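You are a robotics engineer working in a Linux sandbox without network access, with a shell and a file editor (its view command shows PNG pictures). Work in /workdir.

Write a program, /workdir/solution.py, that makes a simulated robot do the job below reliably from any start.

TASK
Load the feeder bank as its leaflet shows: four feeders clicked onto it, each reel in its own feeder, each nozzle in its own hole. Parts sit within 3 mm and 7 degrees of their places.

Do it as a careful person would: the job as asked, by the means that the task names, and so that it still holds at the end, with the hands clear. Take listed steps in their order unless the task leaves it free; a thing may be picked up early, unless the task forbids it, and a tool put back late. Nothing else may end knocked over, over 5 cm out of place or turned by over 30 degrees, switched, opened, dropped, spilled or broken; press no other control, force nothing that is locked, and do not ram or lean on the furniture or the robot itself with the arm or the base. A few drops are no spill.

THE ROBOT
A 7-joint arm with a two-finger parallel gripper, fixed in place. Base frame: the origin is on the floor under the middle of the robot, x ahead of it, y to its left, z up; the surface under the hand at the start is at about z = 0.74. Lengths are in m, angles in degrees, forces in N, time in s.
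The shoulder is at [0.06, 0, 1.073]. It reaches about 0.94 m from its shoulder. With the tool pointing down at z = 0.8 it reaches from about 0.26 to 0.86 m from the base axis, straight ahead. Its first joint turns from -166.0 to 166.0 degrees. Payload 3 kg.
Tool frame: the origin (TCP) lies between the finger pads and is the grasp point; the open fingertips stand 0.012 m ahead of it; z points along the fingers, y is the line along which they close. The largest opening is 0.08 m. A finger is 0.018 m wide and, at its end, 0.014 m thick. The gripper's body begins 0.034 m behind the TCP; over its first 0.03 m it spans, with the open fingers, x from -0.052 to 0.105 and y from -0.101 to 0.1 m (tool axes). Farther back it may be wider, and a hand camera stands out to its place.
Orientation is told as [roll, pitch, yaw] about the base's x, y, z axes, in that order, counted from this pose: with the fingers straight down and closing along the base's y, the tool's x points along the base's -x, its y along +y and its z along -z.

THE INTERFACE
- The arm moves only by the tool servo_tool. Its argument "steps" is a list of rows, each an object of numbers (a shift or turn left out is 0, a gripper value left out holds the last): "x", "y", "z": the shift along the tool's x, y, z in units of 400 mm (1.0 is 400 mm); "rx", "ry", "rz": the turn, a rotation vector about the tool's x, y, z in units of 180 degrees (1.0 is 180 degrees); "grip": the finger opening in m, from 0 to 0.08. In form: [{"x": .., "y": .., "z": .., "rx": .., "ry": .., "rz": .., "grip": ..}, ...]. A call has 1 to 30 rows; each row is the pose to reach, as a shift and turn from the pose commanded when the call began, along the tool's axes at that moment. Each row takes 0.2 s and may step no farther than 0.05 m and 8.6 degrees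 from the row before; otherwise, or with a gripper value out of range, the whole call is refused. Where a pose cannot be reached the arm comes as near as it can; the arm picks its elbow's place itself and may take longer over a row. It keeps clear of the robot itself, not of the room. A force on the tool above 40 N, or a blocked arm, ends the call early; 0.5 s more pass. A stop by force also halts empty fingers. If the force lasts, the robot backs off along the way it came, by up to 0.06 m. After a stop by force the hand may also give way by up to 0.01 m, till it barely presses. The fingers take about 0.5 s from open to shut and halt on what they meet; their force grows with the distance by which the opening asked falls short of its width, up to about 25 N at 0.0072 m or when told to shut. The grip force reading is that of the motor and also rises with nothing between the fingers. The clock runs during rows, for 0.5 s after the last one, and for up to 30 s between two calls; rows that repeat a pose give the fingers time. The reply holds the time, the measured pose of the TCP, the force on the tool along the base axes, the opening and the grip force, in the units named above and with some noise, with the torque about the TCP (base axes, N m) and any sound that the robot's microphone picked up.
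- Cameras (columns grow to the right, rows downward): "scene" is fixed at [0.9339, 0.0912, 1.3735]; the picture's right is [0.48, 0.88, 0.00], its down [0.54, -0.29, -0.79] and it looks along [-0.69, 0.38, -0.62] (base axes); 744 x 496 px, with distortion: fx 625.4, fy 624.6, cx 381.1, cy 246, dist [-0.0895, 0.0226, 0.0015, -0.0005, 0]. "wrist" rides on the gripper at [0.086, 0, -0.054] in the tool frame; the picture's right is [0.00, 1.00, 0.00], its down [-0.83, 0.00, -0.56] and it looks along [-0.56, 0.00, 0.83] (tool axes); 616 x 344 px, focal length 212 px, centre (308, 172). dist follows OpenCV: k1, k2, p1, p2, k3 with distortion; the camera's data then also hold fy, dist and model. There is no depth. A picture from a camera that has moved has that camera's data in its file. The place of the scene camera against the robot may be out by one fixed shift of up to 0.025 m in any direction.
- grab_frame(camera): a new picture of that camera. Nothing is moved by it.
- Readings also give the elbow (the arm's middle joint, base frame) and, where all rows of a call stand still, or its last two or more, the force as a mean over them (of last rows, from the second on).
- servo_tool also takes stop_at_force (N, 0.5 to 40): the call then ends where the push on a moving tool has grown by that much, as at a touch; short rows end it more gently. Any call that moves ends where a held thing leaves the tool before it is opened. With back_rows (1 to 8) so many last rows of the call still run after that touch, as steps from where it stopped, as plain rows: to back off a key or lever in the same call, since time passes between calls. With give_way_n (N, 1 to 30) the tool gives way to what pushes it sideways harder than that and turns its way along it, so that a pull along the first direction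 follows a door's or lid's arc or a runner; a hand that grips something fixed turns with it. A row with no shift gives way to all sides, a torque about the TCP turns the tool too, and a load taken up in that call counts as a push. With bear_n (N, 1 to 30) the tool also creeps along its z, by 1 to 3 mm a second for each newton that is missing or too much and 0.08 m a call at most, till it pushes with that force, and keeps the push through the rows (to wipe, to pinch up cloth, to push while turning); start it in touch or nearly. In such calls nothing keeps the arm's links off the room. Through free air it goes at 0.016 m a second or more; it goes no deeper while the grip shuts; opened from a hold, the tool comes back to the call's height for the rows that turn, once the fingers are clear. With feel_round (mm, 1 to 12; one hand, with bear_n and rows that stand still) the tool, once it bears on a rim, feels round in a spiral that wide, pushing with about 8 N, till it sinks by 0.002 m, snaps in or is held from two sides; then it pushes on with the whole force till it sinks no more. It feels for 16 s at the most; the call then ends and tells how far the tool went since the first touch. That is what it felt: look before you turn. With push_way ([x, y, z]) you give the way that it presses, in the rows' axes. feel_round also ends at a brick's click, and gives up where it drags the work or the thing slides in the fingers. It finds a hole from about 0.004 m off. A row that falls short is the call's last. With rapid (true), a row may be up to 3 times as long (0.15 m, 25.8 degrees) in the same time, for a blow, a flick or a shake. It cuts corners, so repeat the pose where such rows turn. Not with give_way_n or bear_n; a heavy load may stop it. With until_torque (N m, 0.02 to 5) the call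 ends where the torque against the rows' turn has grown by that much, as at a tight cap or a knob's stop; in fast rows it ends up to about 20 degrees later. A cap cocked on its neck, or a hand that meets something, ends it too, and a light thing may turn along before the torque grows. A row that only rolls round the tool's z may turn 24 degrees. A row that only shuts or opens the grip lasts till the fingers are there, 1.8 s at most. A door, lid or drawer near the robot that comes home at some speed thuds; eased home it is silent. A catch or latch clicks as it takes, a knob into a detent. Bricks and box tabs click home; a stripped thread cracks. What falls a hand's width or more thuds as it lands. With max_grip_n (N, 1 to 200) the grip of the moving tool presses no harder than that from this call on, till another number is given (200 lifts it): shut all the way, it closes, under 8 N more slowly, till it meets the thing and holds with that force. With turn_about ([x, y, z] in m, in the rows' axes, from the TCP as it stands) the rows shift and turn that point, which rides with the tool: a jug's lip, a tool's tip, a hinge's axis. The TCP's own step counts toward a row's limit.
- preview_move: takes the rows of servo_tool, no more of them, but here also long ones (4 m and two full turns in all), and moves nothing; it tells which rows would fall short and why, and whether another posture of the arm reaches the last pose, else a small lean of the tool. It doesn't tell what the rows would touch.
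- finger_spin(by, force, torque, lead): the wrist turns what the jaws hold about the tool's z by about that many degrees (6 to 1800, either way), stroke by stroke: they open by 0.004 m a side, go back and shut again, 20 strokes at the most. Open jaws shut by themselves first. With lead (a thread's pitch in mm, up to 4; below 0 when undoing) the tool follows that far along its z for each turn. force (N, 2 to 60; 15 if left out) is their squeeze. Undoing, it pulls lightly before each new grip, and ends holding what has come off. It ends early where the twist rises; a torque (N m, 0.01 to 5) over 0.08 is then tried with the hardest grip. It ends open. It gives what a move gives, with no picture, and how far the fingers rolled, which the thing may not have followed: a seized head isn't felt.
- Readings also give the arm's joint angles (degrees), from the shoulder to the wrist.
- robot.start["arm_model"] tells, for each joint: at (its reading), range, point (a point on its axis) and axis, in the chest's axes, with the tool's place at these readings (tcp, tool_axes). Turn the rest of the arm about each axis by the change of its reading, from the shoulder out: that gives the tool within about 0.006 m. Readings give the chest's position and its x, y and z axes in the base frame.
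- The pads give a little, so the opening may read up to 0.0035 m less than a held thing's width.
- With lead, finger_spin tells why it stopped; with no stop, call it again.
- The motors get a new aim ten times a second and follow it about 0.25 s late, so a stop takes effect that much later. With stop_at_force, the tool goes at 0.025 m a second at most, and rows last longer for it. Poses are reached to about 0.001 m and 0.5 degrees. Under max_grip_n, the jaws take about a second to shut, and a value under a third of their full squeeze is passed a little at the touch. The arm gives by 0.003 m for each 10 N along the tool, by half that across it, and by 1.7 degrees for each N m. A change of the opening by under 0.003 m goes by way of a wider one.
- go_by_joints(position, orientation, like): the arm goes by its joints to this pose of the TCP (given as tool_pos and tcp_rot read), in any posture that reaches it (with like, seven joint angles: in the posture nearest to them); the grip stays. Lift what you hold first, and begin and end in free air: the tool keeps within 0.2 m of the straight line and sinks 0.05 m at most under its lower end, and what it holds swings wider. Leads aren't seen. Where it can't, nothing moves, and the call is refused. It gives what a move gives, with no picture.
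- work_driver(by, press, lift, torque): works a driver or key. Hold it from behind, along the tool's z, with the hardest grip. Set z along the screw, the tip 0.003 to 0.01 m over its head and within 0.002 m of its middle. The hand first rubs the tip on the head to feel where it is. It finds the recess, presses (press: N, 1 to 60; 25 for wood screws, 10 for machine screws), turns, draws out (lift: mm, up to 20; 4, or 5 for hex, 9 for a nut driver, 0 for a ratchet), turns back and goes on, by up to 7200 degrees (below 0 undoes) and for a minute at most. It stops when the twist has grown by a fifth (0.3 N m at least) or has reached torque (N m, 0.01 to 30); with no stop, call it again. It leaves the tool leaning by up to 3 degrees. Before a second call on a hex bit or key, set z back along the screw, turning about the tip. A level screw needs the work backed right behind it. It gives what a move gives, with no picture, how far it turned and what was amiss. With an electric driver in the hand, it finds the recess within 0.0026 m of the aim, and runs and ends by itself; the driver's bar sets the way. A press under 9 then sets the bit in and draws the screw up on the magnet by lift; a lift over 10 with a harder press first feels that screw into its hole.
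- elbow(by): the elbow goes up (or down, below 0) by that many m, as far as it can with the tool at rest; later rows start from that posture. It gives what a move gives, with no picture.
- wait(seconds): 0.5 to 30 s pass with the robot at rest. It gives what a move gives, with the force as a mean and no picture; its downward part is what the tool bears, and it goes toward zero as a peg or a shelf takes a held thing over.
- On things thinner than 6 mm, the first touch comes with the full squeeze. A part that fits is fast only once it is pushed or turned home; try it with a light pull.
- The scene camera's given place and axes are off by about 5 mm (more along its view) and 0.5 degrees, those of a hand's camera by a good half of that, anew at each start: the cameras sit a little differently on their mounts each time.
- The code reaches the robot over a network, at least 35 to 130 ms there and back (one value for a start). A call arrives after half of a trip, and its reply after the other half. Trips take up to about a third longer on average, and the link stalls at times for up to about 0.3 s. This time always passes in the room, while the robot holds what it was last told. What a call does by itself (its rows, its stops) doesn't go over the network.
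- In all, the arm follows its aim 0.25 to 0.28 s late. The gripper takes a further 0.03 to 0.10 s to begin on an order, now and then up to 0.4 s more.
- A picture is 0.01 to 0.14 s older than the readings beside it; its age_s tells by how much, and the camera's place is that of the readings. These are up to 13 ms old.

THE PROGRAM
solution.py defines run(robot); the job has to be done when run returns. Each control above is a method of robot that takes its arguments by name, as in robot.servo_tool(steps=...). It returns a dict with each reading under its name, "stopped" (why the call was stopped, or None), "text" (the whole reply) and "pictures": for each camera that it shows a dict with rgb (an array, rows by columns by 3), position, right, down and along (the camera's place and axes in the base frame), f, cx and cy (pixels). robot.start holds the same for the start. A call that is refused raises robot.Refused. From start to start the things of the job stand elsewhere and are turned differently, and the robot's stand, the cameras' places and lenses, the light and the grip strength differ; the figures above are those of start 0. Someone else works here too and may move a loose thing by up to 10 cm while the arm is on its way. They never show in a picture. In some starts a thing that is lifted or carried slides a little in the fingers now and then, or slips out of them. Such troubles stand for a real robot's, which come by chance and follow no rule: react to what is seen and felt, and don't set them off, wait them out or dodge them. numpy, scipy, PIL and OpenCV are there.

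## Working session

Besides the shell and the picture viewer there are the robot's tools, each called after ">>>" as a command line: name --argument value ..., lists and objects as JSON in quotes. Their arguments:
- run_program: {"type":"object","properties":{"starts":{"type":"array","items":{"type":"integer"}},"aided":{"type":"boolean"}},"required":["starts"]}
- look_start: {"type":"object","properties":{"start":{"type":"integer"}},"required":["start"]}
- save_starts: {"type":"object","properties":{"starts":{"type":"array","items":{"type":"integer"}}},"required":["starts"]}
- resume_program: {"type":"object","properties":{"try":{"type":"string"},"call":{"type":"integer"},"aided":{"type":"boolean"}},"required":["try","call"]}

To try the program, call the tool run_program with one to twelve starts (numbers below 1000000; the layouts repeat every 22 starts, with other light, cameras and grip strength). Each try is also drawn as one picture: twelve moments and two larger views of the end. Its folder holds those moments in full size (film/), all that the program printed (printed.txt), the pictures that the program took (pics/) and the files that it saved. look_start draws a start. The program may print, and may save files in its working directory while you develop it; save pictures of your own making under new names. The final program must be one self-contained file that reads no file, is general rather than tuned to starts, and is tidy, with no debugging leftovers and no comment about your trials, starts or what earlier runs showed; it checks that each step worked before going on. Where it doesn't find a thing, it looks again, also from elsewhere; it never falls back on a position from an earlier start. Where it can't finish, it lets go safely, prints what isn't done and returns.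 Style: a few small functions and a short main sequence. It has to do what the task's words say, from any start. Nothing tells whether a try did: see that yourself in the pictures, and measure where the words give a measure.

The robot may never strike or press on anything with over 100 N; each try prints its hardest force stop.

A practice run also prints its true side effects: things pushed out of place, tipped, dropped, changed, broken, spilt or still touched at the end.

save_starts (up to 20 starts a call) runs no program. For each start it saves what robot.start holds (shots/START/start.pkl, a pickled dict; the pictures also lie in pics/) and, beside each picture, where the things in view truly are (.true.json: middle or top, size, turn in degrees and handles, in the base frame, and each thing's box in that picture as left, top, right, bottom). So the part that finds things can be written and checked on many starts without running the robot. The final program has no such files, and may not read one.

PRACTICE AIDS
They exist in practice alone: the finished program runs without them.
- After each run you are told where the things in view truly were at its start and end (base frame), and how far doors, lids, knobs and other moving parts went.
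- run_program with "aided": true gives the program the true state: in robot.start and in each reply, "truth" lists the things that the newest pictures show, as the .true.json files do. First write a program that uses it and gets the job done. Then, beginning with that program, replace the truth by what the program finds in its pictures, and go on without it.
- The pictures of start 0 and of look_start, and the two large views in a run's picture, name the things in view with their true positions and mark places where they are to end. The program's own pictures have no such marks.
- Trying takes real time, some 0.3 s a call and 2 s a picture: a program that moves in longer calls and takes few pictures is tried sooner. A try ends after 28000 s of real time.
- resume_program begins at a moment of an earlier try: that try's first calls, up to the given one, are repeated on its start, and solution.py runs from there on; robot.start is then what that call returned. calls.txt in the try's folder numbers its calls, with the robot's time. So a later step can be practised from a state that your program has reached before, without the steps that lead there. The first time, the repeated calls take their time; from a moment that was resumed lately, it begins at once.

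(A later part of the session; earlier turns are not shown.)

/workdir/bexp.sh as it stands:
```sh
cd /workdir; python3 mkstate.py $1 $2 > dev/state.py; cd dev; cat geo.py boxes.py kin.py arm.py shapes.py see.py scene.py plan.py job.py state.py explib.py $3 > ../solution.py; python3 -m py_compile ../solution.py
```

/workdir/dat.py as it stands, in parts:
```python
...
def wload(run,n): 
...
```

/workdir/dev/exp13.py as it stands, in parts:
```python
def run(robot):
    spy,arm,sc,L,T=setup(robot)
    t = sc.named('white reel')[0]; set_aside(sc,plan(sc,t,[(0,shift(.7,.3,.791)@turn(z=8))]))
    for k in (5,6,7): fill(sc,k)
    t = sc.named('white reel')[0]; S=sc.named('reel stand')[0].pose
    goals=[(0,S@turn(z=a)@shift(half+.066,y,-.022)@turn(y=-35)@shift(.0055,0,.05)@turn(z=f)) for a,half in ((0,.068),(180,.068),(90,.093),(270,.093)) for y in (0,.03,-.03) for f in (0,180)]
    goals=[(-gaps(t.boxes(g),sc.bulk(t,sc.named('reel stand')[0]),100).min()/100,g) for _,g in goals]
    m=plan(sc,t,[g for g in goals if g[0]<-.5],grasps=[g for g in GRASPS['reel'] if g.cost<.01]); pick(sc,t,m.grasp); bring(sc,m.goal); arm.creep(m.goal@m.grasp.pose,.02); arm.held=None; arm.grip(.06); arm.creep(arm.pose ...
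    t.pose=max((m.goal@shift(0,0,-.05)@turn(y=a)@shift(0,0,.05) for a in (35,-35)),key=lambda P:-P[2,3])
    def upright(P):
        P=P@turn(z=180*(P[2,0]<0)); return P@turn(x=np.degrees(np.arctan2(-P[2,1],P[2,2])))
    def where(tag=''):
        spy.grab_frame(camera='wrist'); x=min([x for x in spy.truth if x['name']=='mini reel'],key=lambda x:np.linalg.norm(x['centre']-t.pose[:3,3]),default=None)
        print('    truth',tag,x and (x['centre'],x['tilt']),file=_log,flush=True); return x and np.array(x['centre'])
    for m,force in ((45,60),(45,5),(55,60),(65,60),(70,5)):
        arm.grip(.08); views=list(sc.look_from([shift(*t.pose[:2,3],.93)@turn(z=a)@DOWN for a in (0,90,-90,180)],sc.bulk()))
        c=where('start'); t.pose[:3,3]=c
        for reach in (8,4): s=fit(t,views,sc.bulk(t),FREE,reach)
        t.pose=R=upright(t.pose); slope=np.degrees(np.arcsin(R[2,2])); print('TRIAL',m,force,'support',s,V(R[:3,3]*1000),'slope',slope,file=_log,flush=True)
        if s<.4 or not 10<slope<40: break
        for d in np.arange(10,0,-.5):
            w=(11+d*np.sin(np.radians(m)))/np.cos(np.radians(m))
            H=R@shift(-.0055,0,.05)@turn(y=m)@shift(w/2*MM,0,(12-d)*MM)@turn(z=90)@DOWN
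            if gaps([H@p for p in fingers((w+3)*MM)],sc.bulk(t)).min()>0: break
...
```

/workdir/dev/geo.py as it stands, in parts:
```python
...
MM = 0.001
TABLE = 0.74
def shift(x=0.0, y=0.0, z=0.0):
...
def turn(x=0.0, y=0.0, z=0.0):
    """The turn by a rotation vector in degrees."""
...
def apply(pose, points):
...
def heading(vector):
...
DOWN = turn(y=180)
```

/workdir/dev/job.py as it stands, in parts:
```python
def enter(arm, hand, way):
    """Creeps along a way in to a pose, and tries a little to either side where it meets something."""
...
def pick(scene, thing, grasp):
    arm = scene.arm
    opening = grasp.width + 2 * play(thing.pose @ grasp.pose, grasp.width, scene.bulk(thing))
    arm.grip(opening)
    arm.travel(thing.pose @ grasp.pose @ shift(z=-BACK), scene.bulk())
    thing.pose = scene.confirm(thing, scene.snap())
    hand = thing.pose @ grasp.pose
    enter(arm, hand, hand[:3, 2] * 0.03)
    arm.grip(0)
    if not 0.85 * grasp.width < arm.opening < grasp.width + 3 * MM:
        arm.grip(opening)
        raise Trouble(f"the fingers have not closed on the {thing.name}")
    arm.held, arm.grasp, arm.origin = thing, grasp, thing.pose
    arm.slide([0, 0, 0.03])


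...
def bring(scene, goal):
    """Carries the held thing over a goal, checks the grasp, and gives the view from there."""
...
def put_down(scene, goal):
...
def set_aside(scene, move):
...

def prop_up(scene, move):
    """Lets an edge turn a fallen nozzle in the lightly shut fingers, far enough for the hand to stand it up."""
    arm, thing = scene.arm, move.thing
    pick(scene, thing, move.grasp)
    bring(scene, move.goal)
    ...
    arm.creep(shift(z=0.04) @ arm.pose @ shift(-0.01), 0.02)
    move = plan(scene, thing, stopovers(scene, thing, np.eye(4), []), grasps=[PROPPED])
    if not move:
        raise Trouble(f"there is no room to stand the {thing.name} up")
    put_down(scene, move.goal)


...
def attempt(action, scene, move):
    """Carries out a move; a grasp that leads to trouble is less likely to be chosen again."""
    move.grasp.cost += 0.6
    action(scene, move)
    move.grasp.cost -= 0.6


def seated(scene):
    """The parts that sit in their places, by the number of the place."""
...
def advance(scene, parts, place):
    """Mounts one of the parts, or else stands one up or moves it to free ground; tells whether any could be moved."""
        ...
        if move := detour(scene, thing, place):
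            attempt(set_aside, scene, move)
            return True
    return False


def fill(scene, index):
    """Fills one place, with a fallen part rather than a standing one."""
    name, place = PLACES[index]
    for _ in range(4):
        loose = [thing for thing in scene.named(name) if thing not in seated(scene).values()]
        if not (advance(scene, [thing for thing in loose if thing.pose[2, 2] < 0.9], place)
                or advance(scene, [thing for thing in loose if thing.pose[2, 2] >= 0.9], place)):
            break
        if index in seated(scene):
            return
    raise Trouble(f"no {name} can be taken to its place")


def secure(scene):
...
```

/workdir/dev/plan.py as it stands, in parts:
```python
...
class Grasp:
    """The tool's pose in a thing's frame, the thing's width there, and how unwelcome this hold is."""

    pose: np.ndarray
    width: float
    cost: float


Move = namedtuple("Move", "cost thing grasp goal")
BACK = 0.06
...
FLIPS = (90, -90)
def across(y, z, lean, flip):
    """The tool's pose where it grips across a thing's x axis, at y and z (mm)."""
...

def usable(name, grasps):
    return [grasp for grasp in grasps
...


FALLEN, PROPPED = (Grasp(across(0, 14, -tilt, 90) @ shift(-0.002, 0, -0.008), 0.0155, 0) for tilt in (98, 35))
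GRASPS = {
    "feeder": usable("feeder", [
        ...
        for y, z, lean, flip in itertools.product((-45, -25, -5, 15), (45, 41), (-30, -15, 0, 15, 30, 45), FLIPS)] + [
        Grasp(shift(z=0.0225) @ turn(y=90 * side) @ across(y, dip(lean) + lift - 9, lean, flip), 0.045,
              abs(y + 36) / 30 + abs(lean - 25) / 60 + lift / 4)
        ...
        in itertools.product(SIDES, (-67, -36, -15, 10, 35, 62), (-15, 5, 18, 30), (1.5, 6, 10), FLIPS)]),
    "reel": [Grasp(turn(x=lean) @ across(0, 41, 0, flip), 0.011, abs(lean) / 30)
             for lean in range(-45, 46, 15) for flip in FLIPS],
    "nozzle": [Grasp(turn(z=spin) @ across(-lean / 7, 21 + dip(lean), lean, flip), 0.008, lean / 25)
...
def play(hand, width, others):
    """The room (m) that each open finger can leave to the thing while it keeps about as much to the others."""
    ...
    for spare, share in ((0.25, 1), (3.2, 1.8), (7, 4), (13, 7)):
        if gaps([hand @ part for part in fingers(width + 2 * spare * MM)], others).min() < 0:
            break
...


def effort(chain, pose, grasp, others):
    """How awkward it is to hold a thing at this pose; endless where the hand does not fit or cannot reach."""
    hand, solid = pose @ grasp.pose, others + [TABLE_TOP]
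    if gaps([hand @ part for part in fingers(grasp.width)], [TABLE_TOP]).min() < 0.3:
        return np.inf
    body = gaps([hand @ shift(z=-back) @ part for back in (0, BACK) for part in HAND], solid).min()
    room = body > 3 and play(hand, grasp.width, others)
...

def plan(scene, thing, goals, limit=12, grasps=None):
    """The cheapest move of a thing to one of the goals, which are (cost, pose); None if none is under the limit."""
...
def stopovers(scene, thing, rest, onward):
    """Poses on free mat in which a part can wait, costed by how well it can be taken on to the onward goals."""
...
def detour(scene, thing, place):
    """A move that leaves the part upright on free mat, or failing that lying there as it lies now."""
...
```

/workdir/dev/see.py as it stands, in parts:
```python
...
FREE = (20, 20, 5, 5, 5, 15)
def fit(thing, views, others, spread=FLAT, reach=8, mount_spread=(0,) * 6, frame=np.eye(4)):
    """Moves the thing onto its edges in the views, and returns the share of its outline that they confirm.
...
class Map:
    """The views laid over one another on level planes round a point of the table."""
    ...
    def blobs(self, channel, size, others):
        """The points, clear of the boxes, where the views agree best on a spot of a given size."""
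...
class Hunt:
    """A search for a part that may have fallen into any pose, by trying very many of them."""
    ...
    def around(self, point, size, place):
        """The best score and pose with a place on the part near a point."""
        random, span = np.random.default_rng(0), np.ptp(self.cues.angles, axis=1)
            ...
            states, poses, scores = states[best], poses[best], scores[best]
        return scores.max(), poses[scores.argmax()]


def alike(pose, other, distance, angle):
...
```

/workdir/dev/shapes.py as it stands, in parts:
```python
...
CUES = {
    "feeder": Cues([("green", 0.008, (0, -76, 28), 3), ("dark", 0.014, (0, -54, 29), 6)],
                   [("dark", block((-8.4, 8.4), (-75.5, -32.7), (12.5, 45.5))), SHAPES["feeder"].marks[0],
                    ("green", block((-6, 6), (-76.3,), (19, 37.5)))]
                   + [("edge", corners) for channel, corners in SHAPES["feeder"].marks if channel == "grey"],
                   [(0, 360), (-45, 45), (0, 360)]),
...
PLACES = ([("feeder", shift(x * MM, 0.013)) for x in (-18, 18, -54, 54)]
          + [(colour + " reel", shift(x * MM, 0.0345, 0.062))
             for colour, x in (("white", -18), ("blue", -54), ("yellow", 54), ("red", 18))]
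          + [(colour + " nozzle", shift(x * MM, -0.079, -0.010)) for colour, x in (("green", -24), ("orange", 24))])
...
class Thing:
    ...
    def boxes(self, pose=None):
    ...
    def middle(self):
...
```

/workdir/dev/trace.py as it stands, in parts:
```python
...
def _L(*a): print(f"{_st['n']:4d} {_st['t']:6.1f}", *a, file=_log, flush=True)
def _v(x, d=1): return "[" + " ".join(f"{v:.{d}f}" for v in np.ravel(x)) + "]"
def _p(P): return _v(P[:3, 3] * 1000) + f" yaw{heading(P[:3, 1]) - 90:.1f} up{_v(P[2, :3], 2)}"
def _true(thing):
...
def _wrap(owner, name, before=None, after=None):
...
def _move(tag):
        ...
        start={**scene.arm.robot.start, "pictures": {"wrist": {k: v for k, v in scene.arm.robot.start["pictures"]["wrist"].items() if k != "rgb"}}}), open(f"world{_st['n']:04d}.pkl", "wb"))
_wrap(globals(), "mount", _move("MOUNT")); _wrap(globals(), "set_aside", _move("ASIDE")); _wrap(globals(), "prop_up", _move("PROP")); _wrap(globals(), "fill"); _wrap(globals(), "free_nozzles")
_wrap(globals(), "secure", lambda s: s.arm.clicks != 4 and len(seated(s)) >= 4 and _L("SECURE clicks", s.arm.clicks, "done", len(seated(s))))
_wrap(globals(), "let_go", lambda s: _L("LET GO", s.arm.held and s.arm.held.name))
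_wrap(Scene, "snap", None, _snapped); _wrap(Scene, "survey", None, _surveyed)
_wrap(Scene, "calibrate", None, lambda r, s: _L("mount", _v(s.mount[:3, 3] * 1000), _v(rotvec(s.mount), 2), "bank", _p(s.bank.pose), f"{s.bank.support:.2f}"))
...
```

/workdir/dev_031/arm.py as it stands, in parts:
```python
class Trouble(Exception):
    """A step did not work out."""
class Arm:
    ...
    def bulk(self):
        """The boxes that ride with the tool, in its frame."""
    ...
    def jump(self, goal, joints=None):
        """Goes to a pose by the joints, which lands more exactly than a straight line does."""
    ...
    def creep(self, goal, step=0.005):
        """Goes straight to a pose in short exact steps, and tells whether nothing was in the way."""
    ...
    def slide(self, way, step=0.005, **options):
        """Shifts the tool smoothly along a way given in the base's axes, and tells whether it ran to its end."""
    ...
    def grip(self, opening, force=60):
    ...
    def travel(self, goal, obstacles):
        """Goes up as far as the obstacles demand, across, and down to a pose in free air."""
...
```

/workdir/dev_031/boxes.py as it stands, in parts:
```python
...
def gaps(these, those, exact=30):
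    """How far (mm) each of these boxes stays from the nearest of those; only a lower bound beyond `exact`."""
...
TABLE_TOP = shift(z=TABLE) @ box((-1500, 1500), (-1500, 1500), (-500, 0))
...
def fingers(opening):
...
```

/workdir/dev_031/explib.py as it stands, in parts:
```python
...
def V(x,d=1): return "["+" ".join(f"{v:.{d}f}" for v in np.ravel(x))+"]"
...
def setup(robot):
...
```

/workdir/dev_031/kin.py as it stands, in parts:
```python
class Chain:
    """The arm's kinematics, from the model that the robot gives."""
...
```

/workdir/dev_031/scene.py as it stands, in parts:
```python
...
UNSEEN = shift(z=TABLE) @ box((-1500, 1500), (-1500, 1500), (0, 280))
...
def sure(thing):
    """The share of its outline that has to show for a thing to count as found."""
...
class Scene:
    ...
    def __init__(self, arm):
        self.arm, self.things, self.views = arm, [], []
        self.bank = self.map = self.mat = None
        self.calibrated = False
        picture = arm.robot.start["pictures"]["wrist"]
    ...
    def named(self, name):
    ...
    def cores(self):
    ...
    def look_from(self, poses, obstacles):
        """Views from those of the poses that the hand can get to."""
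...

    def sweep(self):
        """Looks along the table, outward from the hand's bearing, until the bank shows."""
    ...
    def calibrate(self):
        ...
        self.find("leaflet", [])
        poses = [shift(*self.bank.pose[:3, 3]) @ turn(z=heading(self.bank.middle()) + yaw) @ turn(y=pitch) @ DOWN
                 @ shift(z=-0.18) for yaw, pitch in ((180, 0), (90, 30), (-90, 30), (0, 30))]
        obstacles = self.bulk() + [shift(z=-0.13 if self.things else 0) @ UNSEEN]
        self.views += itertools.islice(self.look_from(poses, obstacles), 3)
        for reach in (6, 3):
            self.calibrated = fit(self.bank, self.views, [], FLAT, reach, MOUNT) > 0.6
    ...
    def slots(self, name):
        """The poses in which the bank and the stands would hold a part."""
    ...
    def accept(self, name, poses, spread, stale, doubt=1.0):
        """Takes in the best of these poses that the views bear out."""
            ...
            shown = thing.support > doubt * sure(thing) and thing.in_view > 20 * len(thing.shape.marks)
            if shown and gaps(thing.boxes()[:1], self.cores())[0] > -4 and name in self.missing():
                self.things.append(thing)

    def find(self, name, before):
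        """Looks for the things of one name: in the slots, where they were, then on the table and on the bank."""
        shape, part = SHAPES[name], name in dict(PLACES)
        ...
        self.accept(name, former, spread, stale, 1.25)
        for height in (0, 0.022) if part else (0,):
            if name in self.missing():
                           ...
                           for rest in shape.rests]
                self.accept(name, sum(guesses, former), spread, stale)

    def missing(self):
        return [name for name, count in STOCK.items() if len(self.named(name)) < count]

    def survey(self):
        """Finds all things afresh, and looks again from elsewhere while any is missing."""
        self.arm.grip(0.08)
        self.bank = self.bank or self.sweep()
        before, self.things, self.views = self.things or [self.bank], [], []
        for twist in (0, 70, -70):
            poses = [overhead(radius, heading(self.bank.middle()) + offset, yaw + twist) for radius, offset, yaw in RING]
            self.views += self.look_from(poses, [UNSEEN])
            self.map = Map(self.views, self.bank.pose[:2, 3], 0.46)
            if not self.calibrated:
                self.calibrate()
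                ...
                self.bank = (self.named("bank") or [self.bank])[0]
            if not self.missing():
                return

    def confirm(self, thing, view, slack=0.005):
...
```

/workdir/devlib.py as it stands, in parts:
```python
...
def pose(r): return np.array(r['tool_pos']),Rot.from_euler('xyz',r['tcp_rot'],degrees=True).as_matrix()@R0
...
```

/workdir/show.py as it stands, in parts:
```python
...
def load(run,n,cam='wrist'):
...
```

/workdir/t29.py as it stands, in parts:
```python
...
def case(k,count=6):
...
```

```bash
cd /workdir && cat runs/042_start44/log.txt | cut -c1-140
```

```text
175 laid       t548.4 p[629.9 545.8 868.3] r[-113.3 99.4 -31.2] F[-0.4 -1.3 -0.2] M[0.02 0.01 0.01] w59.9  
    truth start ([0.701, 0.548, 0.746], 90)
```

```bash
cd /workdir && python3 - <<'EOF'
s=open('dev/exp13.py').read()
s=s.replace("for k in (5,6,7): fill","for k in (5,6,7,8): fill").replace("shift(half+.066,y,-.022)","shift(half+.048,y,-.022)").replace("((0,.068),(180,.068),(90,.093),(270,.093))","((270,.093),)").replace("if g[0]<-.5]","if g[0]<-.1]")
s=s.replace("shift(*t.pose[:2,3],.93)","shift(*t.pose[:2,3],.96)")
open('dev/exp13.py','w').write(s)
EOF
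sh bexp.sh 019_start44 268 exp13.py
```

```text
(no output)
```

>>> resume_program --try "019_start44" --call 286 --aided true

```text
start 44: the program crashed; ended at 647 s after 275 calls; force stops 0; side effects: none; picture: runs/043_start44/film.png
truly, at the start (base frame, m): feeder bank middle [0.365, 0.507, 0.751], turned 0.0 degrees; mini reel middle [0.594, 0.543, 0.793], turned 8.0 degrees; mini reel middle [0.527, 0.534, 0.793], turned 8.0 degrees; mini reel middle [0.628, 0.547, 0.793], turned 8.0 degrees; mini reel middle [0.561, 0.538, 0.793], turned 8.0 degrees; placer nozzle middle [0.603, 0.408, 0.756], turned 84.0 degrees; placer nozzle middle [0.326, 0.628, 0.756], turned 79.0 degrees; tape feeder middle [0.148, 0.395, 0.772], turned -1.0 degrees; tape feeder middle [0.182, 0.394, 0.772], turned -1.0 degrees; tape feeder middle [0.216, 0.394, 0.772], turned -1.0 degrees; tape feeder middle [0.25, 0.393, 0.772], turned -1.0 degrees; feeder stand middle [0.199, 0.394, 0.746], turned -1.0 degrees
truly, at the end (base frame, m): feeder bank middle [0.365, 0.506, 0.751], turned 0.0 degrees; mini reel middle [0.311, 0.54, 0.824], turned 0.0 degrees; mini reel middle [0.668, 0.348, 0.746], turned 175.0 degrees; mini reel middle [0.383, 0.54, 0.824], turned 0.0 degrees; mini reel middle [0.419, 0.54, 0.824], turned 0.0 degrees; placer nozzle middle [0.341, 0.428, 0.768], turned 83.0 degrees; placer nozzle middle [0.475, 0.347, 0.756], turned -71.0 degrees; tape feeder middle [0.419, 0.519, 0.781], turned 0.0 degrees; tape feeder middle [0.383, 0.519, 0.781], turned 0.0 degrees; tape feeder middle [0.311, 0.52, 0.781], turned 0.0 degrees; tape feeder middle [0.347, 0.519, 0.781], turned 0.0 degrees; reel stand middle [0.582, 0.509,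 0.751], turned 8.0 degrees; feeder bank leaflet middle [0.365, 0.749, 0.873], turned 0.0 degrees; feeder stand middle [0.199, 0.394, 0.746], turned -1.0 degrees
Traceback (most recent call last):
  File "solution.py", line 1202, in run
    enter(arm,H,H[:3,2]*.03); L('in'); where(); arm.grip(0,force); L('shut'); where()
    ~~~~~^^^^^^^^^^^^^^^^^^^
  File "solution.py", line 923, in enter
    raise Trouble("the way in is blocked")
<run_path>.Trouble: the way in is blocked
```

```bash
cd /workdir && cat runs/043_start44/log.txt | cut -c1-140
```

```text
212 laid       t584.7 p[588.0 451.2 867.4] r[-11.2 169.2 -53.2] F[0.1 0.0 0.3] M[-0.04 0.01 -0.06] w60.0  
    truth start ([0.596, 0.379, 0.759], 75)
TRIAL 45 60 support 0.6910325342171417 [595.6 379.9 759.7] slope 14.354850331794042
d 0.5 w 16.056349186104043 body -4.464759022011836
```

```bash
cd /workdir && cat > dev/exp13.py <<'EOF'
def pinch(roll,face,m,d,flip):
    w=(11+d*np.sin(np.radians(m)))/np.cos(np.radians(m))
    g=Grasp(turn(z=face)@turn(x=roll)@shift(-.0055,0,.05)@turn(y=m)@shift(w/2*MM,0,(12-d)*MM)@turn(z=flip)@DOWN,w*MM,m/10-d/4); g.key=(roll,face,m,d); return g
def run(robot):
    spy,arm,sc,L,T=setup(robot)
    t = sc.named('white reel')[0]; S=sc.named('reel stand')[0].pose
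    goals=[(0,S@turn(z=180)@shift(.068+.058,y,-.022)@turn(y=-14)@shift(.0055,0,.05)@turn(z=f)) for y in (0,) for f in (0,180)]
    m=plan(sc,t,goals,99); pick(sc,t,m.grasp); bring(sc,m.goal); arm.creep(m.goal@m.grasp.pose,.02); arm.held=None; arm.grip(.03); arm.creep(arm.pose@shift(z=-.1),.02); L('laid')
    t.pose=min((m.goal@shift(0,0,-.05)@turn(y=a)@shift(0,0,.05) for a in (56,-56)),key=lambda P:P[2,3])
    def upright(P):
        P=P@turn(z=180*(P[2,0]<0)); return P@turn(x=np.degrees(np.arctan2(-P[2,1],P[2,2])))
    def where(tag=''):
        spy.grab_frame(camera='wrist'); x=min([x for x in spy.truth if x['name']=='mini reel'],key=lambda x:np.linalg.norm(x['centre']-t.pose[:3,3]),default=None)
        print('    truth',tag,x and (x['centre'],x['tilt']),file=_log,flush=True); return x and np.array(x['centre'])
    for low,force in ((0,60),(0,5),(60,60),(70,60),(70,5)):
        arm.grip(.08); views=list(sc.look_from([shift(*t.pose[:2,3],.97)@turn(z=a)@DOWN for a in (0,90,-90,180)],sc.bulk()))
        c=where('start'); t.pose[:3,3]=c
        for reach in (8,4): s=fit(t,views,sc.bulk(t),FREE,reach)
        t.pose=R=upright(t.pose); slope=np.degrees(np.arcsin(R[2,2])); print('TRIAL',low,force,'support',s,V(R[:3,3]*1000),'slope',slope,file=_log,flush=True)
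        if s<.4 or not 10<slope<40: break
        G=[pinch(*k) for k in itertools.product(range(-120,121,15),(0,),range(max(40,low),76,5),(3,5,8,11),FLIPS)]
        G=[(g.cost+effort(arm.chain,R,g,sc.bulk(t)),g) for g in G if g.width<.074]; G=sorted([e for e in G if e[0]<np.inf],key=lambda e:e[0])
        print(len(G),[(round(c,1),g.key) for c,g in G[:8]],file=_log,flush=True)
        if not G: break
        g=G[0][1]; H=R@g.pose; roll,_,m,d=g.key; R=R@turn(x=roll); w=g.width+2*play(H,g.width,sc.bulk(t)+[TABLE_TOP])
        arm.grip(w); arm.travel(H@shift(z=-BACK),sc.bulk()); spy.ref=R
        enter(arm,H,H[:3,2]*.03); L('in'); where(); arm.grip(0,force); L('shut'); where(); path=[]
        if arm.opening>.008:
          for a in np.linspace(0,m,6)[1:]:
            top=apply(R@shift(-.0055,0,-.05)@turn(y=a),[0,0,.1]); path.append(shift(*top-apply(R,[-.0055,0,.05]))@H); arm.jump(path[-1]); L(f'arc{a:.0f}'); where()
        if arm.opening<.008: arm.slide([0,0,.05]); continue
        arm.grip(0); arm.slide([0,0,.02]); L('lift'); where(); print('    expected',V(apply(R@shift(-.0055,0,-.05)@turn(y=m),[.0055,0,.05])*1000+[0,0,20]),file=_log); arm.slide([0,0,-.02]); arm.grip(0,4)
        for P in path[-2::-1]+[shift(z=.003)@H]: arm.jump(P)
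        L('back'); arm.grip(w); arm.creep(H@shift(z=-.04),.01)
EOF
sh bexp.sh 019_start44 268 exp13.py; python3 - <<'EOF'
exec(open('t40.py').read().split("for k in (5,6,7)")[0])
exec(open('dev/exp13.py').read().split('def run')[0])
t = sc.named('white reel')[0]; S=sc.named('reel stand')[0].pose
goals=[(0,S@turn(z=180)@shift(.068+.058,y,-.022)@turn(y=-14)@shift(.0055,0,.05)@turn(z=f)) for y in (0,) for f in (0,180)]
print(goals[0][1][:3,3],gaps(t.boxes(goals[0][1]),sc.bulk(t)).min()); m=plan(sc,t,goals,99); print(m and m.cost)
for k in (6,7,10):
    from t29 import case,CASES
    name,views,things,tr=case(k,1); w=wload(*CASES[k]); ch=Chain(w['start']); P=pickle.load(open(f'v/pose{k}.pkl','rb')); P=P@turn(z=180*(P[2,0]<0)); R=P@turn(x=np.degrees(np.arctan2(-P[2,1],P[2,2])))
    G=[pinch(*k) for k in itertools.product(range(-120,121,15),(0,),range(40,76,5),(3,5,8,11),FLIPS)]; t0=time.time()
    G=[(g.cost+effort(ch,R,g,[b for x in things for b in x.boxes()]),g) for g in G if g.width<.074]; G=sorted([e for e in G if e[0]<np.inf],key=lambda e:e[0])
    print(k,len(G),[(round(float(c),1),g.key) for c,g in G[:8]],time.time()-t0)
EOF
```

```text
[0.46 0.49 0.79] 0.8972121469210115
2.2158788776640455
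6 0 [] 1.1812241077423096
7 61 [(3.4, (60, 0, 55, 11)), (3.4, (60, 0, 55, 11)), (3.5, (60, 0, 60, 11)), (4.0, (60, 0, 55, 8)), (4.0, (60, 0, 55, 8)), (4.1, (60, 0, 65, 11)), (4.2, (60, 0, 60, 8)), (4.4, (60, 0, 60, 11))] 1.5449910163879395
10 69 [(4.5, (0, 0, 55, 5)), (4.5, (0, 0, 55, 5)), (4.8, (0, 0, 50, 3)), (4.8, (0, 0, 50, 3)), (4.8, (0, 0, 55, 3)), (4.8, (0, 0, 55, 3)), (4.9, (-15, 0, 55, 3)), (5.0, (-15, 0, 50, 3))] 1.6825752258300781
```

>>> resume_program --try "019_start44" --call 286 --aided true

```text
start 44: the program crashed; ended at 453 s after 66 calls; force stops 0; side effects: none; picture: runs/044_start44/film.png
truly, at the start (base frame, m): feeder bank middle [0.365, 0.507, 0.751], turned 0.0 degrees; mini reel middle [0.594, 0.543, 0.793], turned 8.0 degrees; mini reel middle [0.527, 0.534, 0.793], turned 8.0 degrees; mini reel middle [0.628, 0.547, 0.793], turned 8.0 degrees; mini reel middle [0.561, 0.538, 0.793], turned 8.0 degrees; placer nozzle middle [0.603, 0.408, 0.756], turned 84.0 degrees; placer nozzle middle [0.326, 0.628, 0.756], turned 79.0 degrees; tape feeder middle [0.148, 0.395, 0.772], turned -1.0 degrees; tape feeder middle [0.182, 0.394, 0.772], turned -1.0 degrees; tape feeder middle [0.216, 0.394, 0.772], turned -1.0 degrees; tape feeder middle [0.25, 0.393, 0.772], turned -1.0 degrees; feeder stand middle [0.199, 0.394, 0.746], turned -1.0 degrees
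truly, at the end (base frame, m): feeder bank middle [0.365, 0.506, 0.751], turned 0.0 degrees; mini reel middle [0.594, 0.543, 0.793], turned 8.0 degrees; mini reel middle [0.492, 0.528, 0.762], turned 8.0 degrees; mini reel middle [0.628, 0.547, 0.793], turned 8.0 degrees; mini reel middle [0.561, 0.538, 0.793], turned 8.0 degrees; placer nozzle middle [0.603, 0.408, 0.756], turned 84.0 degrees; placer nozzle middle [0.475, 0.347, 0.756], turned -71.0 degrees; tape feeder middle [0.419, 0.519, 0.781], turned 0.0 degrees; tape feeder middle [0.383, 0.519, 0.781], turned 0.0 degrees; tape feeder middle [0.347, 0.519, 0.781], turned 0.0 degrees; reel stand middle [0.582, 0.51, 0.751], turned 8.0 degrees; feeder stand middle [0.199, 0.394, 0.746], turned -1.0 degrees; feeder bank leaflet middle [0.365, 0.749, 0.873], turned 0.0 degrees
Traceback (most recent call last):
  File "solution.py", line 1204, in run
    top=apply(R@shift(-.0055,0,-.05)@turn(y=a),[0,0,.1]); path.append(shift(*top-apply(R,[-.0055,0,.05]))@H); arm.jump(path[-1]); L(f'arc{a:.0f}'); where()
                                                                                                              ~~~~~~~~^^^^^^^^^^
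  File "solution.py", line 190, in jump
    raise Trouble("the arm was stopped on its way")
<run_path>.Trouble: the arm was stopped on its way
```

```bash
cd /workdir && cat runs/044_start44/log.txt | cut -c1-200
```

```text
 30 laid       t407.3 p[501.9 428.0 908.8] r[-119.9 112.3 46.6] F[0.3 0.3 0.2] M[-0.03 0.00 0.01] w29.9  
    truth start ([0.492, 0.492, 0.761], 72)
TRIAL 0 60 support 0.7129877665037077 [492.8 492.5 763.3] slope 17.52857319959636
12 [(np.float64(7.5), (-90, 0, 65, 3)), (np.float64(7.6), (-90, 0, 70, 8)), (np.float64(7.8), (-90, 0, 60, 5)), (np.float64(7.8), (-90, 0, 60, 3)), (np.float64(7.8), (-90, 0, 70, 5)), (np.float64(8.0)
 60 in         t444.7 p[9.5 0.2 39.1] r[-87.3 -87.1 55.9] F[1.2 -0.2 -0.0] M[0.03 -0.01 -0.02] w46.6  
    truth  ([0.492, 0.492, 0.761], 72)
 62 shut       t450.5 p[13.2 -1.6 37.3] r[-87.6 -88.1 55.2] F[5.0 0.8 -0.2] M[0.08 -0.48 0.12] w23.3  
    truth  ([0.493, 0.498, 0.764], 71)
 64 arc13      t451.4 p[33.4 -2.3 36.8] r[-87.3 -87.9 55.6] F[2.0 -1.7 -0.1] M[0.07 -0.18 0.20] w16.9  
    truth  ([0.491, 0.5, 0.774], 67)
```

```bash
cd /workdir && python3 - <<'EOF'
s=open('dev/exp13.py').read()
a=s.index("    for low,force in")
s=s[:a].replace("m/10-d/4","m/10-d/2")+'''    for force in (60,4,60,4,60):
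      try:
        arm.grip(.08); views=list(sc.look_from([shift(*t.pose[:2,3],.97)@turn(z=a)@DOWN for a in (0,90,-90,180)],sc.bulk()))
        c=where('start'); t.pose=Hunt(t.name,views,[TABLE_TOP]).around(c,.01,(0,0,0))[1]
        for reach in (8,4): s=fit(t,views,sc.bulk(t),FREE,reach)
        t.pose[:3,3]=c
        t.pose=R=upright(t.pose); slope=np.degrees(np.arcsin(R[2,2])); print('TRIAL',force,'support',s,V(R[:3,3]*1000),'slope',slope,file=_log,flush=True)
        if s<.4 or not 10<slope<40: break
        G=[pinch(*k) for k in itertools.product(range(-120,121,15),(0,),range(40,76,5),(3,5,8,11),FLIPS)]
        G=[(g.cost+effort(arm.chain,R,g,sc.bulk(t)),g) for g in G if g.width<.074]; G=sorted([e for e in G if e[0]<np.inf],key=lambda e:e[0])
        print(len(G),[(round(float(c),1),g.key) for c,g in G[:6]],file=_log,flush=True)
        if not G: break
        g=G[0][1]; H=R@g.pose; roll,_,m,d=g.key; R=R@turn(x=roll); w=g.width+2*min(.003,play(H,g.width,sc.bulk(t)+[TABLE_TOP]))
        arm.grip(w); arm.travel(H@shift(z=-BACK),sc.bulk()); spy.ref=R
        enter(arm,H,H[:3,2]*.03); L('in'); where(); arm.grip(0,force); L('shut'); where(); path=[]
        if arm.opening>.008:
          for a in np.linspace(0,m,8)[1:]:
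            top=apply(R@shift(-.0055,0,-.05)@turn(y=a),[0,0,.1]); path.append(shift(*top-apply(R,[-.0055,0,.05]))@H); arm.jump(path[-1]); L(f'arc{a:.0f}'); where()
        if arm.opening<.008: arm.slide([0,0,.05]); continue
        arm.grip(0); arm.slide([0,0,.02]); L('lift'); where(); print('    expected',V(apply(R@shift(-.0055,0,-.05)@turn(y=m),[.0055,0,.05])*1000+[0,0,20]),file=_log); arm.slide([0,0,-.02]); arm.grip(0,4)
        for P in path[-2::-1]+[shift(z=.003)@H]: arm.jump(P)
        L('back'); arm.grip(w); arm.creep(H@shift(z=-.04),.01)
      except Trouble as e: L(str(e)); arm.slide([0,0,.05]); arm.slide([0,0,.05])
'''
s=s.replace("    t = sc.named('white reel')[0]; S=","    t = sc.named('yellow reel')[0]; set_aside(sc,plan(sc,t,[(0,shift(.7,.3,.791)@turn(z=8))]))\n    t = sc.named('white reel')[0]; S=")
s=s.replace("shift(.068+.058,y,-.022)","shift(.068+.058,y,-.022)").replace("for y in (0,)","for y in (.045,)")
open('dev/exp13.py','w').write(s)
EOF
sh bexp.sh 019_start44 268 exp13.py
```

```text
(no output)
```

>>> resume_program --try "019_start44" --call 286 --aided true

```text
start 44: the program ran to its end; ended at 650 s after 250 calls; force stops 0; side effects: none; picture: runs/045_start44/film.png
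truly, at the start (base frame, m): feeder bank middle [0.365, 0.507, 0.751], turned 0.0 degrees; mini reel middle [0.594, 0.543, 0.793], turned 8.0 degrees; mini reel middle [0.527, 0.534, 0.793], turned 8.0 degrees; mini reel middle [0.628, 0.547, 0.793], turned 8.0 degrees; mini reel middle [0.561, 0.538, 0.793], turned 8.0 degrees; placer nozzle middle [0.603, 0.408, 0.756], turned 84.0 degrees; placer nozzle middle [0.326, 0.628, 0.756], turned 79.0 degrees; tape feeder middle [0.148, 0.395, 0.772], turned -1.0 degrees; tape feeder middle [0.182, 0.394, 0.772], turned -1.0 degrees; tape feeder middle [0.216, 0.394, 0.772], turned -1.0 degrees; tape feeder middle [0.25, 0.393, 0.772], turned -1.0 degrees; feeder stand middle [0.199, 0.394, 0.746], turned -1.0 degrees
truly, at the end (base frame, m): feeder bank middle [0.365, 0.507, 0.751], turned 0.0 degrees; mini reel middle [0.595, 0.545, 0.793], turned 7.0 degrees; mini reel middle [0.492, 0.508, 0.761], turned 7.0 degrees; mini reel middle [0.629, 0.548, 0.793], turned 7.0 degrees; mini reel middle [0.7, 0.298, 0.79], turned 8.0 degrees; placer nozzle middle [0.603, 0.408, 0.756], turned 84.0 degrees; placer nozzle middle [0.475, 0.347, 0.756], turned -71.0 degrees; tape feeder middle [0.418, 0.519, 0.782], turned 0.0 degrees; tape feeder middle [0.383, 0.519, 0.781], turned 0.0 degrees; tape feeder middle [0.311, 0.52, 0.781], turned 0.0 degrees; tape feeder middle [0.347, 0.52, 0.781], turned 0.0 degrees; reel stand middle [0.583, 0.51, 0.751], turned 7.0 degrees; feeder bank leaflet middle [0.365, 0.749, 0.873], turned 0.0 degrees; feeder stand middle [0.199, 0.394, 0.746], turned -1.0 degrees
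```

```bash
cd /workdir && cat runs/045_start44/log.txt | cut -c1-200 | sed 's/ r\[[^]]*\]//; s/ M\[[^]]*\]//' | paste - - | cut -c1-220
```

```text
 65 laid       t441.2 p[503.8 454.2 928.2] F[-0.4 0.1 -0.4] w29.8  	    truth start ([0.492, 0.448, 0.76], 73)
TRIAL 60 support 0.7051819039201274 [492.0 448.0 760.0] slope 14.26091168407206	40 [(2.2, (-75, 0, 70, 11)), (2.9, (-75, 0, 60, 8)), (2.9, (-75, 0, 65, 8)), (3.6, (-75, 0, 70, 8)), (4.2, (-75, 0, 60, 5)), (4.4, (-75, 0, 
 95 in         t480.7 p[6.5 0.4 21.0] F[0.3 -1.1 -0.7] w64.1  	    truth  ([0.492, 0.448, 0.76], 73)
 97 shut       t486.5 p[14.2 -2.7 20.0] F[15.5 0.6 1.9] w38.8  	    truth  ([0.491, 0.46, 0.764], 68)
 99 arc10      t487.4 p[28.9 -3.7 20.6] F[9.4 -2.5 4.7] w28.0  	    truth  ([0.49, 0.462, 0.771], 63)
101 arc20      t488.4 p[45.9 -4.2 16.4] F[8.9 -3.4 3.9] w20.1  	    truth  ([0.488, 0.466, 0.778], 56)
103 arc30      t489.3 p[60.8 -2.5 7.7] F[7.6 -2.0 2.1] w15.0  	    truth  ([0.486, 0.469, 0.785], 48)
105 arc40      t490.3 p[72.1 0.4 -3.8] F[2.8 0.8 -1.0] w10.9  	    truth  ([0.483, 0.47, 0.791], 42)
107 arc50      t491.2 p[82.7 0.1 -14.8] F[-0.1 -0.3 0.4] w10.7  	    truth  ([0.477, 0.479, 0.8], 42)
109 arc60      t492.1 p[93.2 -0.6 -29.0] F[-0.8 -0.1 1.1] w10.7 ['pop'] 	    truth  ([0.469, 0.491, 0.809], 42)
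111 arc70      t493.0 p[100.3 -2.4 -41.3] F[-1.3 -5.3 6.0] w10.7  	    truth  ([0.465, 0.502, 0.816], 40)
114 lift       t495.6 p[120.0 -5.4 -43.6] F[-0.4 -0.0 0.2] w10.6  	    truth  ([0.461, 0.504, 0.835], 41)
    expected [465.0 480.2 819.6]	124 back       t506.7 p[12.7 -2.2 21.6] F[9.6 1.3 1.5] w24.1  
    truth start ([0.492, 0.473, 0.761], 73)	TRIAL 4 support 0.6928652322922761 [492.0 473.0 761.0] slope 14.942244106511636
17 [(3.8, (-90, 0, 70, 8)), (4.0, (-90, 0, 70, 8)), (4.9, (-90, 0, 65, 5)), (5.1, (-90, 0, 70, 5)), (5.4, (-90, 0, 70, 5)), (5.8, (-90, 0, 65, 3))]	159 in         t549.6 p[7.5 -0.3 25.7] F[0.1 0.3 0.9] w55.9  
    truth  ([0.492, 0.473, 0.761], 73)	161 shut       t555.5 p[8.4 -0.5 25.8] F[1.6 0.2 -0.5] w50.5  
    truth  ([0.492, 0.475, 0.761], 72)	163 arc10      t556.9 p[25.1 0.4 24.5] F[0.2 -0.3 0.1] w36.1  
    truth  ([0.492, 0.485, 0.761], 73)	165 arc20      t557.8 p[41.5 0.3 19.9] F[-1.5 -1.2 0.9] w21.3  
    truth  ([0.492, 0.485, 0.761], 73)	167 arc30      t558.7 p[57.4 -0.1 13.4] F[0.4 -0.1 1.0] w1.5  
    truth  ([0.492, 0.485, 0.761], 73)	169 arc40      t559.8 p[71.8 0.3 2.2] F[0.4 -0.2 0.3] w0.3  
    truth  ([0.492, 0.485, 0.761], 73)	171 arc50      t560.9 p[84.8 0.0 -10.3] F[-0.1 -0.5 0.4] w0.3  
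    truth  ([0.492, 0.485, 0.761], 73)	173 arc60      t561.8 p[94.3 0.0 -23.4] F[0.0 0.2 -0.6] w0.3  
    truth  ([0.492, 0.485, 0.761], 73)	175 arc70      t562.7 p[101.8 -0.6 -39.5] F[1.4 -0.5 -0.4] w0.3  
    truth  ([0.492, 0.485, 0.761], 73)	    truth start ([0.492, 0.485, 0.761], 73)
TRIAL 60 support 0.6828214563882554 [492.0 485.0 761.0] slope 16.43332467464021	6 [(5.7, (-90, 0, 65, 5)), (6.4, (-90, 0, 65, 3)), (7.1, (-90, 0, 65, 5)), (7.5, (-90, 0, 70, 3)), (7.6, (-90, 0, 70, 5)), (8.3, (-90, 0, 65
205 in         t601.7 p[8.6 -0.1 36.4] F[0.9 -0.0 -0.3] w39.9  	    truth  ([0.492, 0.485, 0.761], 73)
207 shut       t607.5 p[13.5 -1.9 33.9] F[7.9 1.0 0.0] w28.2  	    truth  ([0.493, 0.491, 0.764], 71)
209 arc9       t608.4 p[27.2 -2.0 33.6] F[5.0 -0.1 1.2] w21.8  	    truth  ([0.491, 0.493, 0.771], 68)
211 arc19      t609.3 p[43.6 -2.1 30.3] F[4.8 -0.4 1.0] w16.7  	    truth  ([0.49, 0.496, 0.779], 64)
213 arc28      t610.2 p[57.0 -1.3 24.4] F[4.6 -0.9 -0.2] w14.0  	    truth  ([0.487, 0.5, 0.785], 62)
215 arc37      t611.2 p[70.5 -0.8 15.3] F[2.9 -1.2 -1.3] w11.8  	    truth  ([0.484, 0.504, 0.79], 59)
217 arc46      t612.2 p[81.4 0.8 5.2] F[1.0 0.1 0.6] w10.3  	    truth  ([0.481, 0.507, 0.794], 56)
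219 arc56      t613.2 p[91.5 -0.2 -7.4] F[-0.2 -0.7 -0.9] w10.2  	    truth  ([0.477, 0.517, 0.803], 56)
221 arc65      t614.1 p[99.3 -1.0 -21.4] F[-0.2 0.0 1.0] w10.2  	    truth  ([0.473, 0.531, 0.81], 55)
224 lift       t616.7 p[118.3 -5.7 -21.8] F[0.7 -0.0 -0.0] w10.2  	    truth  ([0.473, 0.531, 0.83], 55)
    expected [474.2 516.2 821.4]	231 the arm was stopped on its way t624.8 p[55.4 -0.2 24.8] F[-0.9 0.8 0.2] w0.1  the held thing left the tool; the commanded pose is now the 
    truth start ([0.492, 0.508, 0.761], 72)	TRIAL 4 support 0.6566472748190237 [492.0 508.0 761.0] slope 17.27801790567609
0 []	
```

```bash
cd /workdir && python3 - <<'EOF'
def sub(f,pairs):
    s=open(f).read()
    for a,b in pairs:
        assert s.count(a)==1,(f,a,s.count(a))
        s=s.replace(a,b)
    open(f,'w').write(s)
sub('dev/scene.py',[
("        self.bank = self.map = self.mat = None\n","        self.bank = self.map = self.mat = self.suspect = None\n"),
('''    def sweep(self):''','''    def look_closely(self, point):
        """Views of a point from close by and from several sides."""
        poses = [shift(*point) @ turn(z=heading(point) + yaw) @ turn(y=pitch) @ DOWN @ shift(z=-0.18)
                 for yaw, pitch in ((180, 0), (90, 30), (-90, 30), (0, 30))]
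        return self.look_from(poses, self.bulk() + [shift(z=-0.13 if self.named("leaflet") else 0) @ UNSEEN])

    def sweep(self):'''),
('''        poses = [shift(*self.bank.pose[:3, 3]) @ turn(z=heading(self.bank.middle()) + yaw) @ turn(y=pitch) @ DOWN
                 @ shift(z=-0.18) for yaw, pitch in ((180, 0), (90, 30), (-90, 30), (0, 30))]
        obstacles = self.bulk() + [shift(z=-0.13 if self.things else 0) @ UNSEEN]
        self.views += itertools.islice(self.look_from(poses, obstacles), 3)
''','''        self.views += itertools.islice(self.look_closely(self.bank.pose[:3, 3]), 3)
'''),
('''            if shown and gaps(thing.boxes()[:1], self.cores())[0] > -4 and name in self.missing():
''','''            sunk = thing.kind == "reel" and gaps(thing.boxes(), [TABLE_TOP]).min() < -5
            if shown and not sunk and gaps(thing.boxes()[:1], self.cores())[0] > -4 and name in self.missing():
'''),
("then on the table and on the bank","then on the table, the bank and the stands"),
("for height in (0, 0.022) if part","for height in (0, 0.022, 0.013) if part"),
('''                self.accept(name, sum(guesses, former), spread, stale)
''','''                self.accept(name, sum(guesses, former), spread, stale)
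        self.accept(name, former, spread, stale, 0.8)

    def search(self, suspect):
        """Looks closely round the site of a mishap, where parts may now lie in any pose."""
        site = suspect.pose[:2, 3] * min(1, 0.75 / np.hypot(*suspect.pose[:2, 3]))
        self.views += self.look_closely([*site, TABLE + 0.025])
        alike_named = sorted(self.named(suspect.name), key=lambda thing: thing.support / sure(thing))
        doubtful = [] if suspect.name in self.missing() else alike_named[:1]
        self.things = [thing for thing in self.things if thing not in doubtful]
        for name in CUES:
            if name in self.missing():
                poses = Hunt(name, self.views, self.cores()).guesses(Map(self.views, suspect.pose[:2, 3], 0.18), self.bulk())
                self.accept(name, poses + [thing.pose for thing in doubtful if thing.name == name], FREE, [], 0.85)
'''),
('''            if not self.missing():
                return
''','''            if self.suspect and twist == 0:
                self.search(self.suspect)
            if not self.missing():
                return
'''),
])
sub('dev/see.py',[
('''        return scores.max(), poses[scores.argmax()]
''','''        return poses[scores.argmax()]

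    def guesses(self, area, others):
        """The best pose round each of the likeliest spots on a map that are clear of the other boxes."""
        return [self.around(point, size, place) for channel, size, place, count in self.cues.blobs
                for point in area.blobs(channel, size, others + [TABLE_TOP])[:count]]
'''),
("The best score and pose with","The best pose with"),
])
sub('dev/plan.py',[
('''    """The tool's pose in a thing's frame, the thing's width there, and how unwelcome this hold is."""
''','''    """The tool's pose in a thing's frame, the width there, how unwelcome this hold is, and the hold it swings into."""
'''),
("    cost: float\n","    cost: float\n    then: object = None\n"),
('''def usable(name''','''def pinch(roll, skew, depth, flip):
    """A hold on a sloping reel: one fingertip reaches under the rim, askew to the reel, and the other bears on its face."""
    width = (11 + depth * np.sin(np.radians(skew))) / np.cos(np.radians(skew)) * MM
    rim = turn(z=180) @ turn(x=roll) @ shift(-0.0055, 0, 0.05) @ turn(y=skew)
    return Grasp(rim @ shift(width / 2, 0, (12 - depth) * MM) @ turn(z=flip) @ DOWN, width, 2 + skew / 12 - depth / 2, HANGING)


def usable(name'''),
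('''GRASPS = {''','''HANGING = Grasp(across(0, 57, 0, 90), 0.011, 0)
PINCHES = [pinch(*key) for key in itertools.product(range(-120, 121, 15), (45, 55, 63, 70), (5, 8, 11), FLIPS)]
GRASPS = {'''),
('''        Grasp(shift(z=0.0225) @ turn(y=90 * side)''','''        Grasp(turn(y=180) @ across(y, -4, lean, flip), 0.018, 2 + abs(y + 5) / 30 + abs(lean) / 30)
        for y, lean, flip in itertools.product((-30, -5, 20), range(-45, 46, 15), FLIPS)] + [
        Grasp(shift(z=0.0225) @ turn(y=90 * side)'''),
('''across(0, 41, 0, flip), 0.011, abs(lean) / 30)
             for lean in range(-45, 46, 15) for flip in FLIPS],''','''across(0, z, 0, flip), 0.011, abs(lean) / 30 + (z - 41) / 4)
             for lean, z, flip in itertools.product(range(-60, 61, 15), (41, 54), FLIPS)],'''),
("fingers(width + 2 * spare * MM)], others).min()","fingers(width + 2 * spare * MM)], others + [TABLE_TOP]).min()"),
('''    if gaps([hand @ part for part in fingers(grasp.width)], [TABLE_TOP]).min() < 0.3:
        return np.inf
''',''),
])
sub('dev/job.py',[
('''    if not 0.85 * grasp.width < arm.opening''','''    hold = grasp.then or grasp
    if not 0.85 * hold.width < arm.opening'''),
("arm.origin = thing, grasp, thing.pose","arm.origin = thing, hold, thing.pose"),
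('''def prop_up(scene, move):''','''def stand_up(scene):
    """Stands the held part upright on free mat."""
    thing = scene.arm.held
    move = plan(scene, thing, stopovers(scene, thing, thing.shape.rests[0], []), grasps=[scene.arm.grasp])
    if not move:
        raise Trouble(f"there is no room to stand the {thing.name} up")
    put_down(scene, move.goal)


def swing_up(scene, move):
    """Lifts a sloping reel by its rim, so that it swings in line with the fingers, and stands it up."""
    pick(scene, move.thing, move.grasp)
    scene.arm.slide([*scene.arm.pose[:2, 2] * 0.04, 0.08])
    stand_up(scene)


def prop_up(scene, move):'''),
('''    move = plan(scene, thing, stopovers(scene, thing, np.eye(4), []), grasps=[PROPPED])
    if not move:
        raise Trouble(f"there is no room to stand the {thing.name} up")
    put_down(scene, move.goal)
''','''    stand_up(scene)
'''),
('''    move.grasp.cost += 0.6
    action(scene, move)
    move.grasp.cost -= 0.6
''','''    move.grasp.cost += 0.6
    scene.suspect = move.thing
    action(scene, move)
    move.grasp.cost -= 0.6
    scene.suspect = None
'''),
('''            attempt(set_aside, scene, move)
            return True
    return False
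''','''            attempt(set_aside, scene, move)
            return True
        if thing.kind == "reel" and thing.pose[2, 0] < -0.5 and (move := plan(scene, thing, [(0, thing.pose)], grasps=PINCHES)):
            attempt(swing_up, scene, move)
            return True
    return False


def make_room(scene, parts):
    """Sets aside the loose part that is nearest to parts which cannot be taken; tells whether it could."""
    near = {other: gaps(other.boxes(), thing.boxes(), 90).min() for thing in parts for other in scene.things
            if other.name in dict(PLACES) and other not in parts + list(seated(scene).values())}
    for other in sorted(near, key=near.get):
        if near[other] < 90 and (move := detour(scene, other, dict(PLACES)[other.name])):
            attempt(set_aside, scene, move)
            return True
    return False
'''),
('''    for _ in range(4):
        loose = [thing for thing in scene.named(name) if thing not in seated(scene).values()]
        if not (advance(scene, [thing for thing in loose if thing.pose[2, 2] < 0.9], place)
                or advance(scene, [thing for thing in loose if thing.pose[2, 2] >= 0.9], place)):
''','''    for _ in range(6):
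        loose = [thing for thing in scene.named(name) if thing not in seated(scene).values()]
        stowed = [thing for thing in loose if any(alike(thing.pose, slot, 0.008, 10) for slot in scene.slots(name))]
        fallen = [thing for thing in loose if thing not in stowed]
        if not (advance(scene, fallen, place) or advance(scene, stowed, place) or make_room(scene, loose)):
'''),
])
sub('dev/trace.py',[('_wrap(globals(), "prop_up", _move("PROP"));','_wrap(globals(), "prop_up", _move("PROP")); _wrap(globals(), "swing_up", _move("SWING"));'),
('_wrap(Scene, "snap", None, _snapped);','''def _searched(r, scene, suspect):
    for t in scene.things:
        if t.name in CUES and (t.name == suspect.name or t.pose[2, 2] < .97) and t not in seated(scene).values(): _L("SEARCHED", t.name, f"{t.support:.2f}", _p(t.pose), _true(t), f"cpu{time.process_time():.0f}")
def _searching(scene, suspect):
    _L("SEARCH", suspect.name, _v(suspect.pose[:3, 3] * 1000, 0), "missing", scene.missing(), [f"{t.support:.2f}" for t in scene.named(suspect.name)], f"cpu{time.process_time():.0f}")
    pickle.dump(dict(things=[(t.name, t.pose, t.support) for t in scene.things], suspect=(suspect.name, suspect.pose)), open(f"search{_st['n']:04d}.pkl", "wb"))
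_wrap(Scene, "search", _searching, _searched)
_wrap(Scene, "snap", None, _snapped);''')])
EOF
sed -n 30,60p t9.py; cat build.sh
```

```text
    s.map=M(); s.map.mat=w['mat']; s.map.corner=w['corner']; log=[]; t0=[time.time()]; T0=time.time()
    def wrap(f0,tag):
        def f(scene,m):
            R.width=m.grasp.width; dt=time.time()-t0[0]; R.top=0; d=desc(m)
            try: f0(scene,m)
            finally:
                if verbose or tag or m.cost>2.5 or dt>5: log.append(tag+d+f' {dt:.0f}s h{R.top:.2f}')
                t0[0]=time.time()
        return f
    dat.mount=wrap(mount,''); dat.set_aside=wrap(set_aside,'ASIDE '); dat.prop_up=wrap(prop_up,'PROP ')
    done=set()
    try:
        s.arm.travel(overhead(.6,heading(s.bank.middle())),[UNSEEN])
        free_nozzles(s)
        for i in range(10): i in seated(s) or fill(s,i)
        log.append('press '+' '.join((lambda m:'none' if m is None else f'{m.cost:.1f}')(plan(s,t,[(0,t.pose)],grasps=PRESSES)) for t in s.named('feeder')))
        s.arm.clicks=3
    except Trouble as e: log.append(f'TROUBLE {e}')
    print(f[-6:-4],f'{time.time()-T0:.0f}s {R.n} calls',*log,sep='\n    ',flush=True)
if __name__=='__main__':
    for f in sorted(glob.glob('v/w??.pkl'))[int(sys.argv[1])::2]:
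        if len(sys.argv)<3 or f[-6:-4] in sys.argv[2:]: dry(f,len(sys.argv)>2)
cd /workdir/dev; cat geo.py boxes.py kin.py arm.py shapes.py see.py scene.py plan.py job.py $1 > ../solution.py; python3 -m py_compile ../solution.py
```

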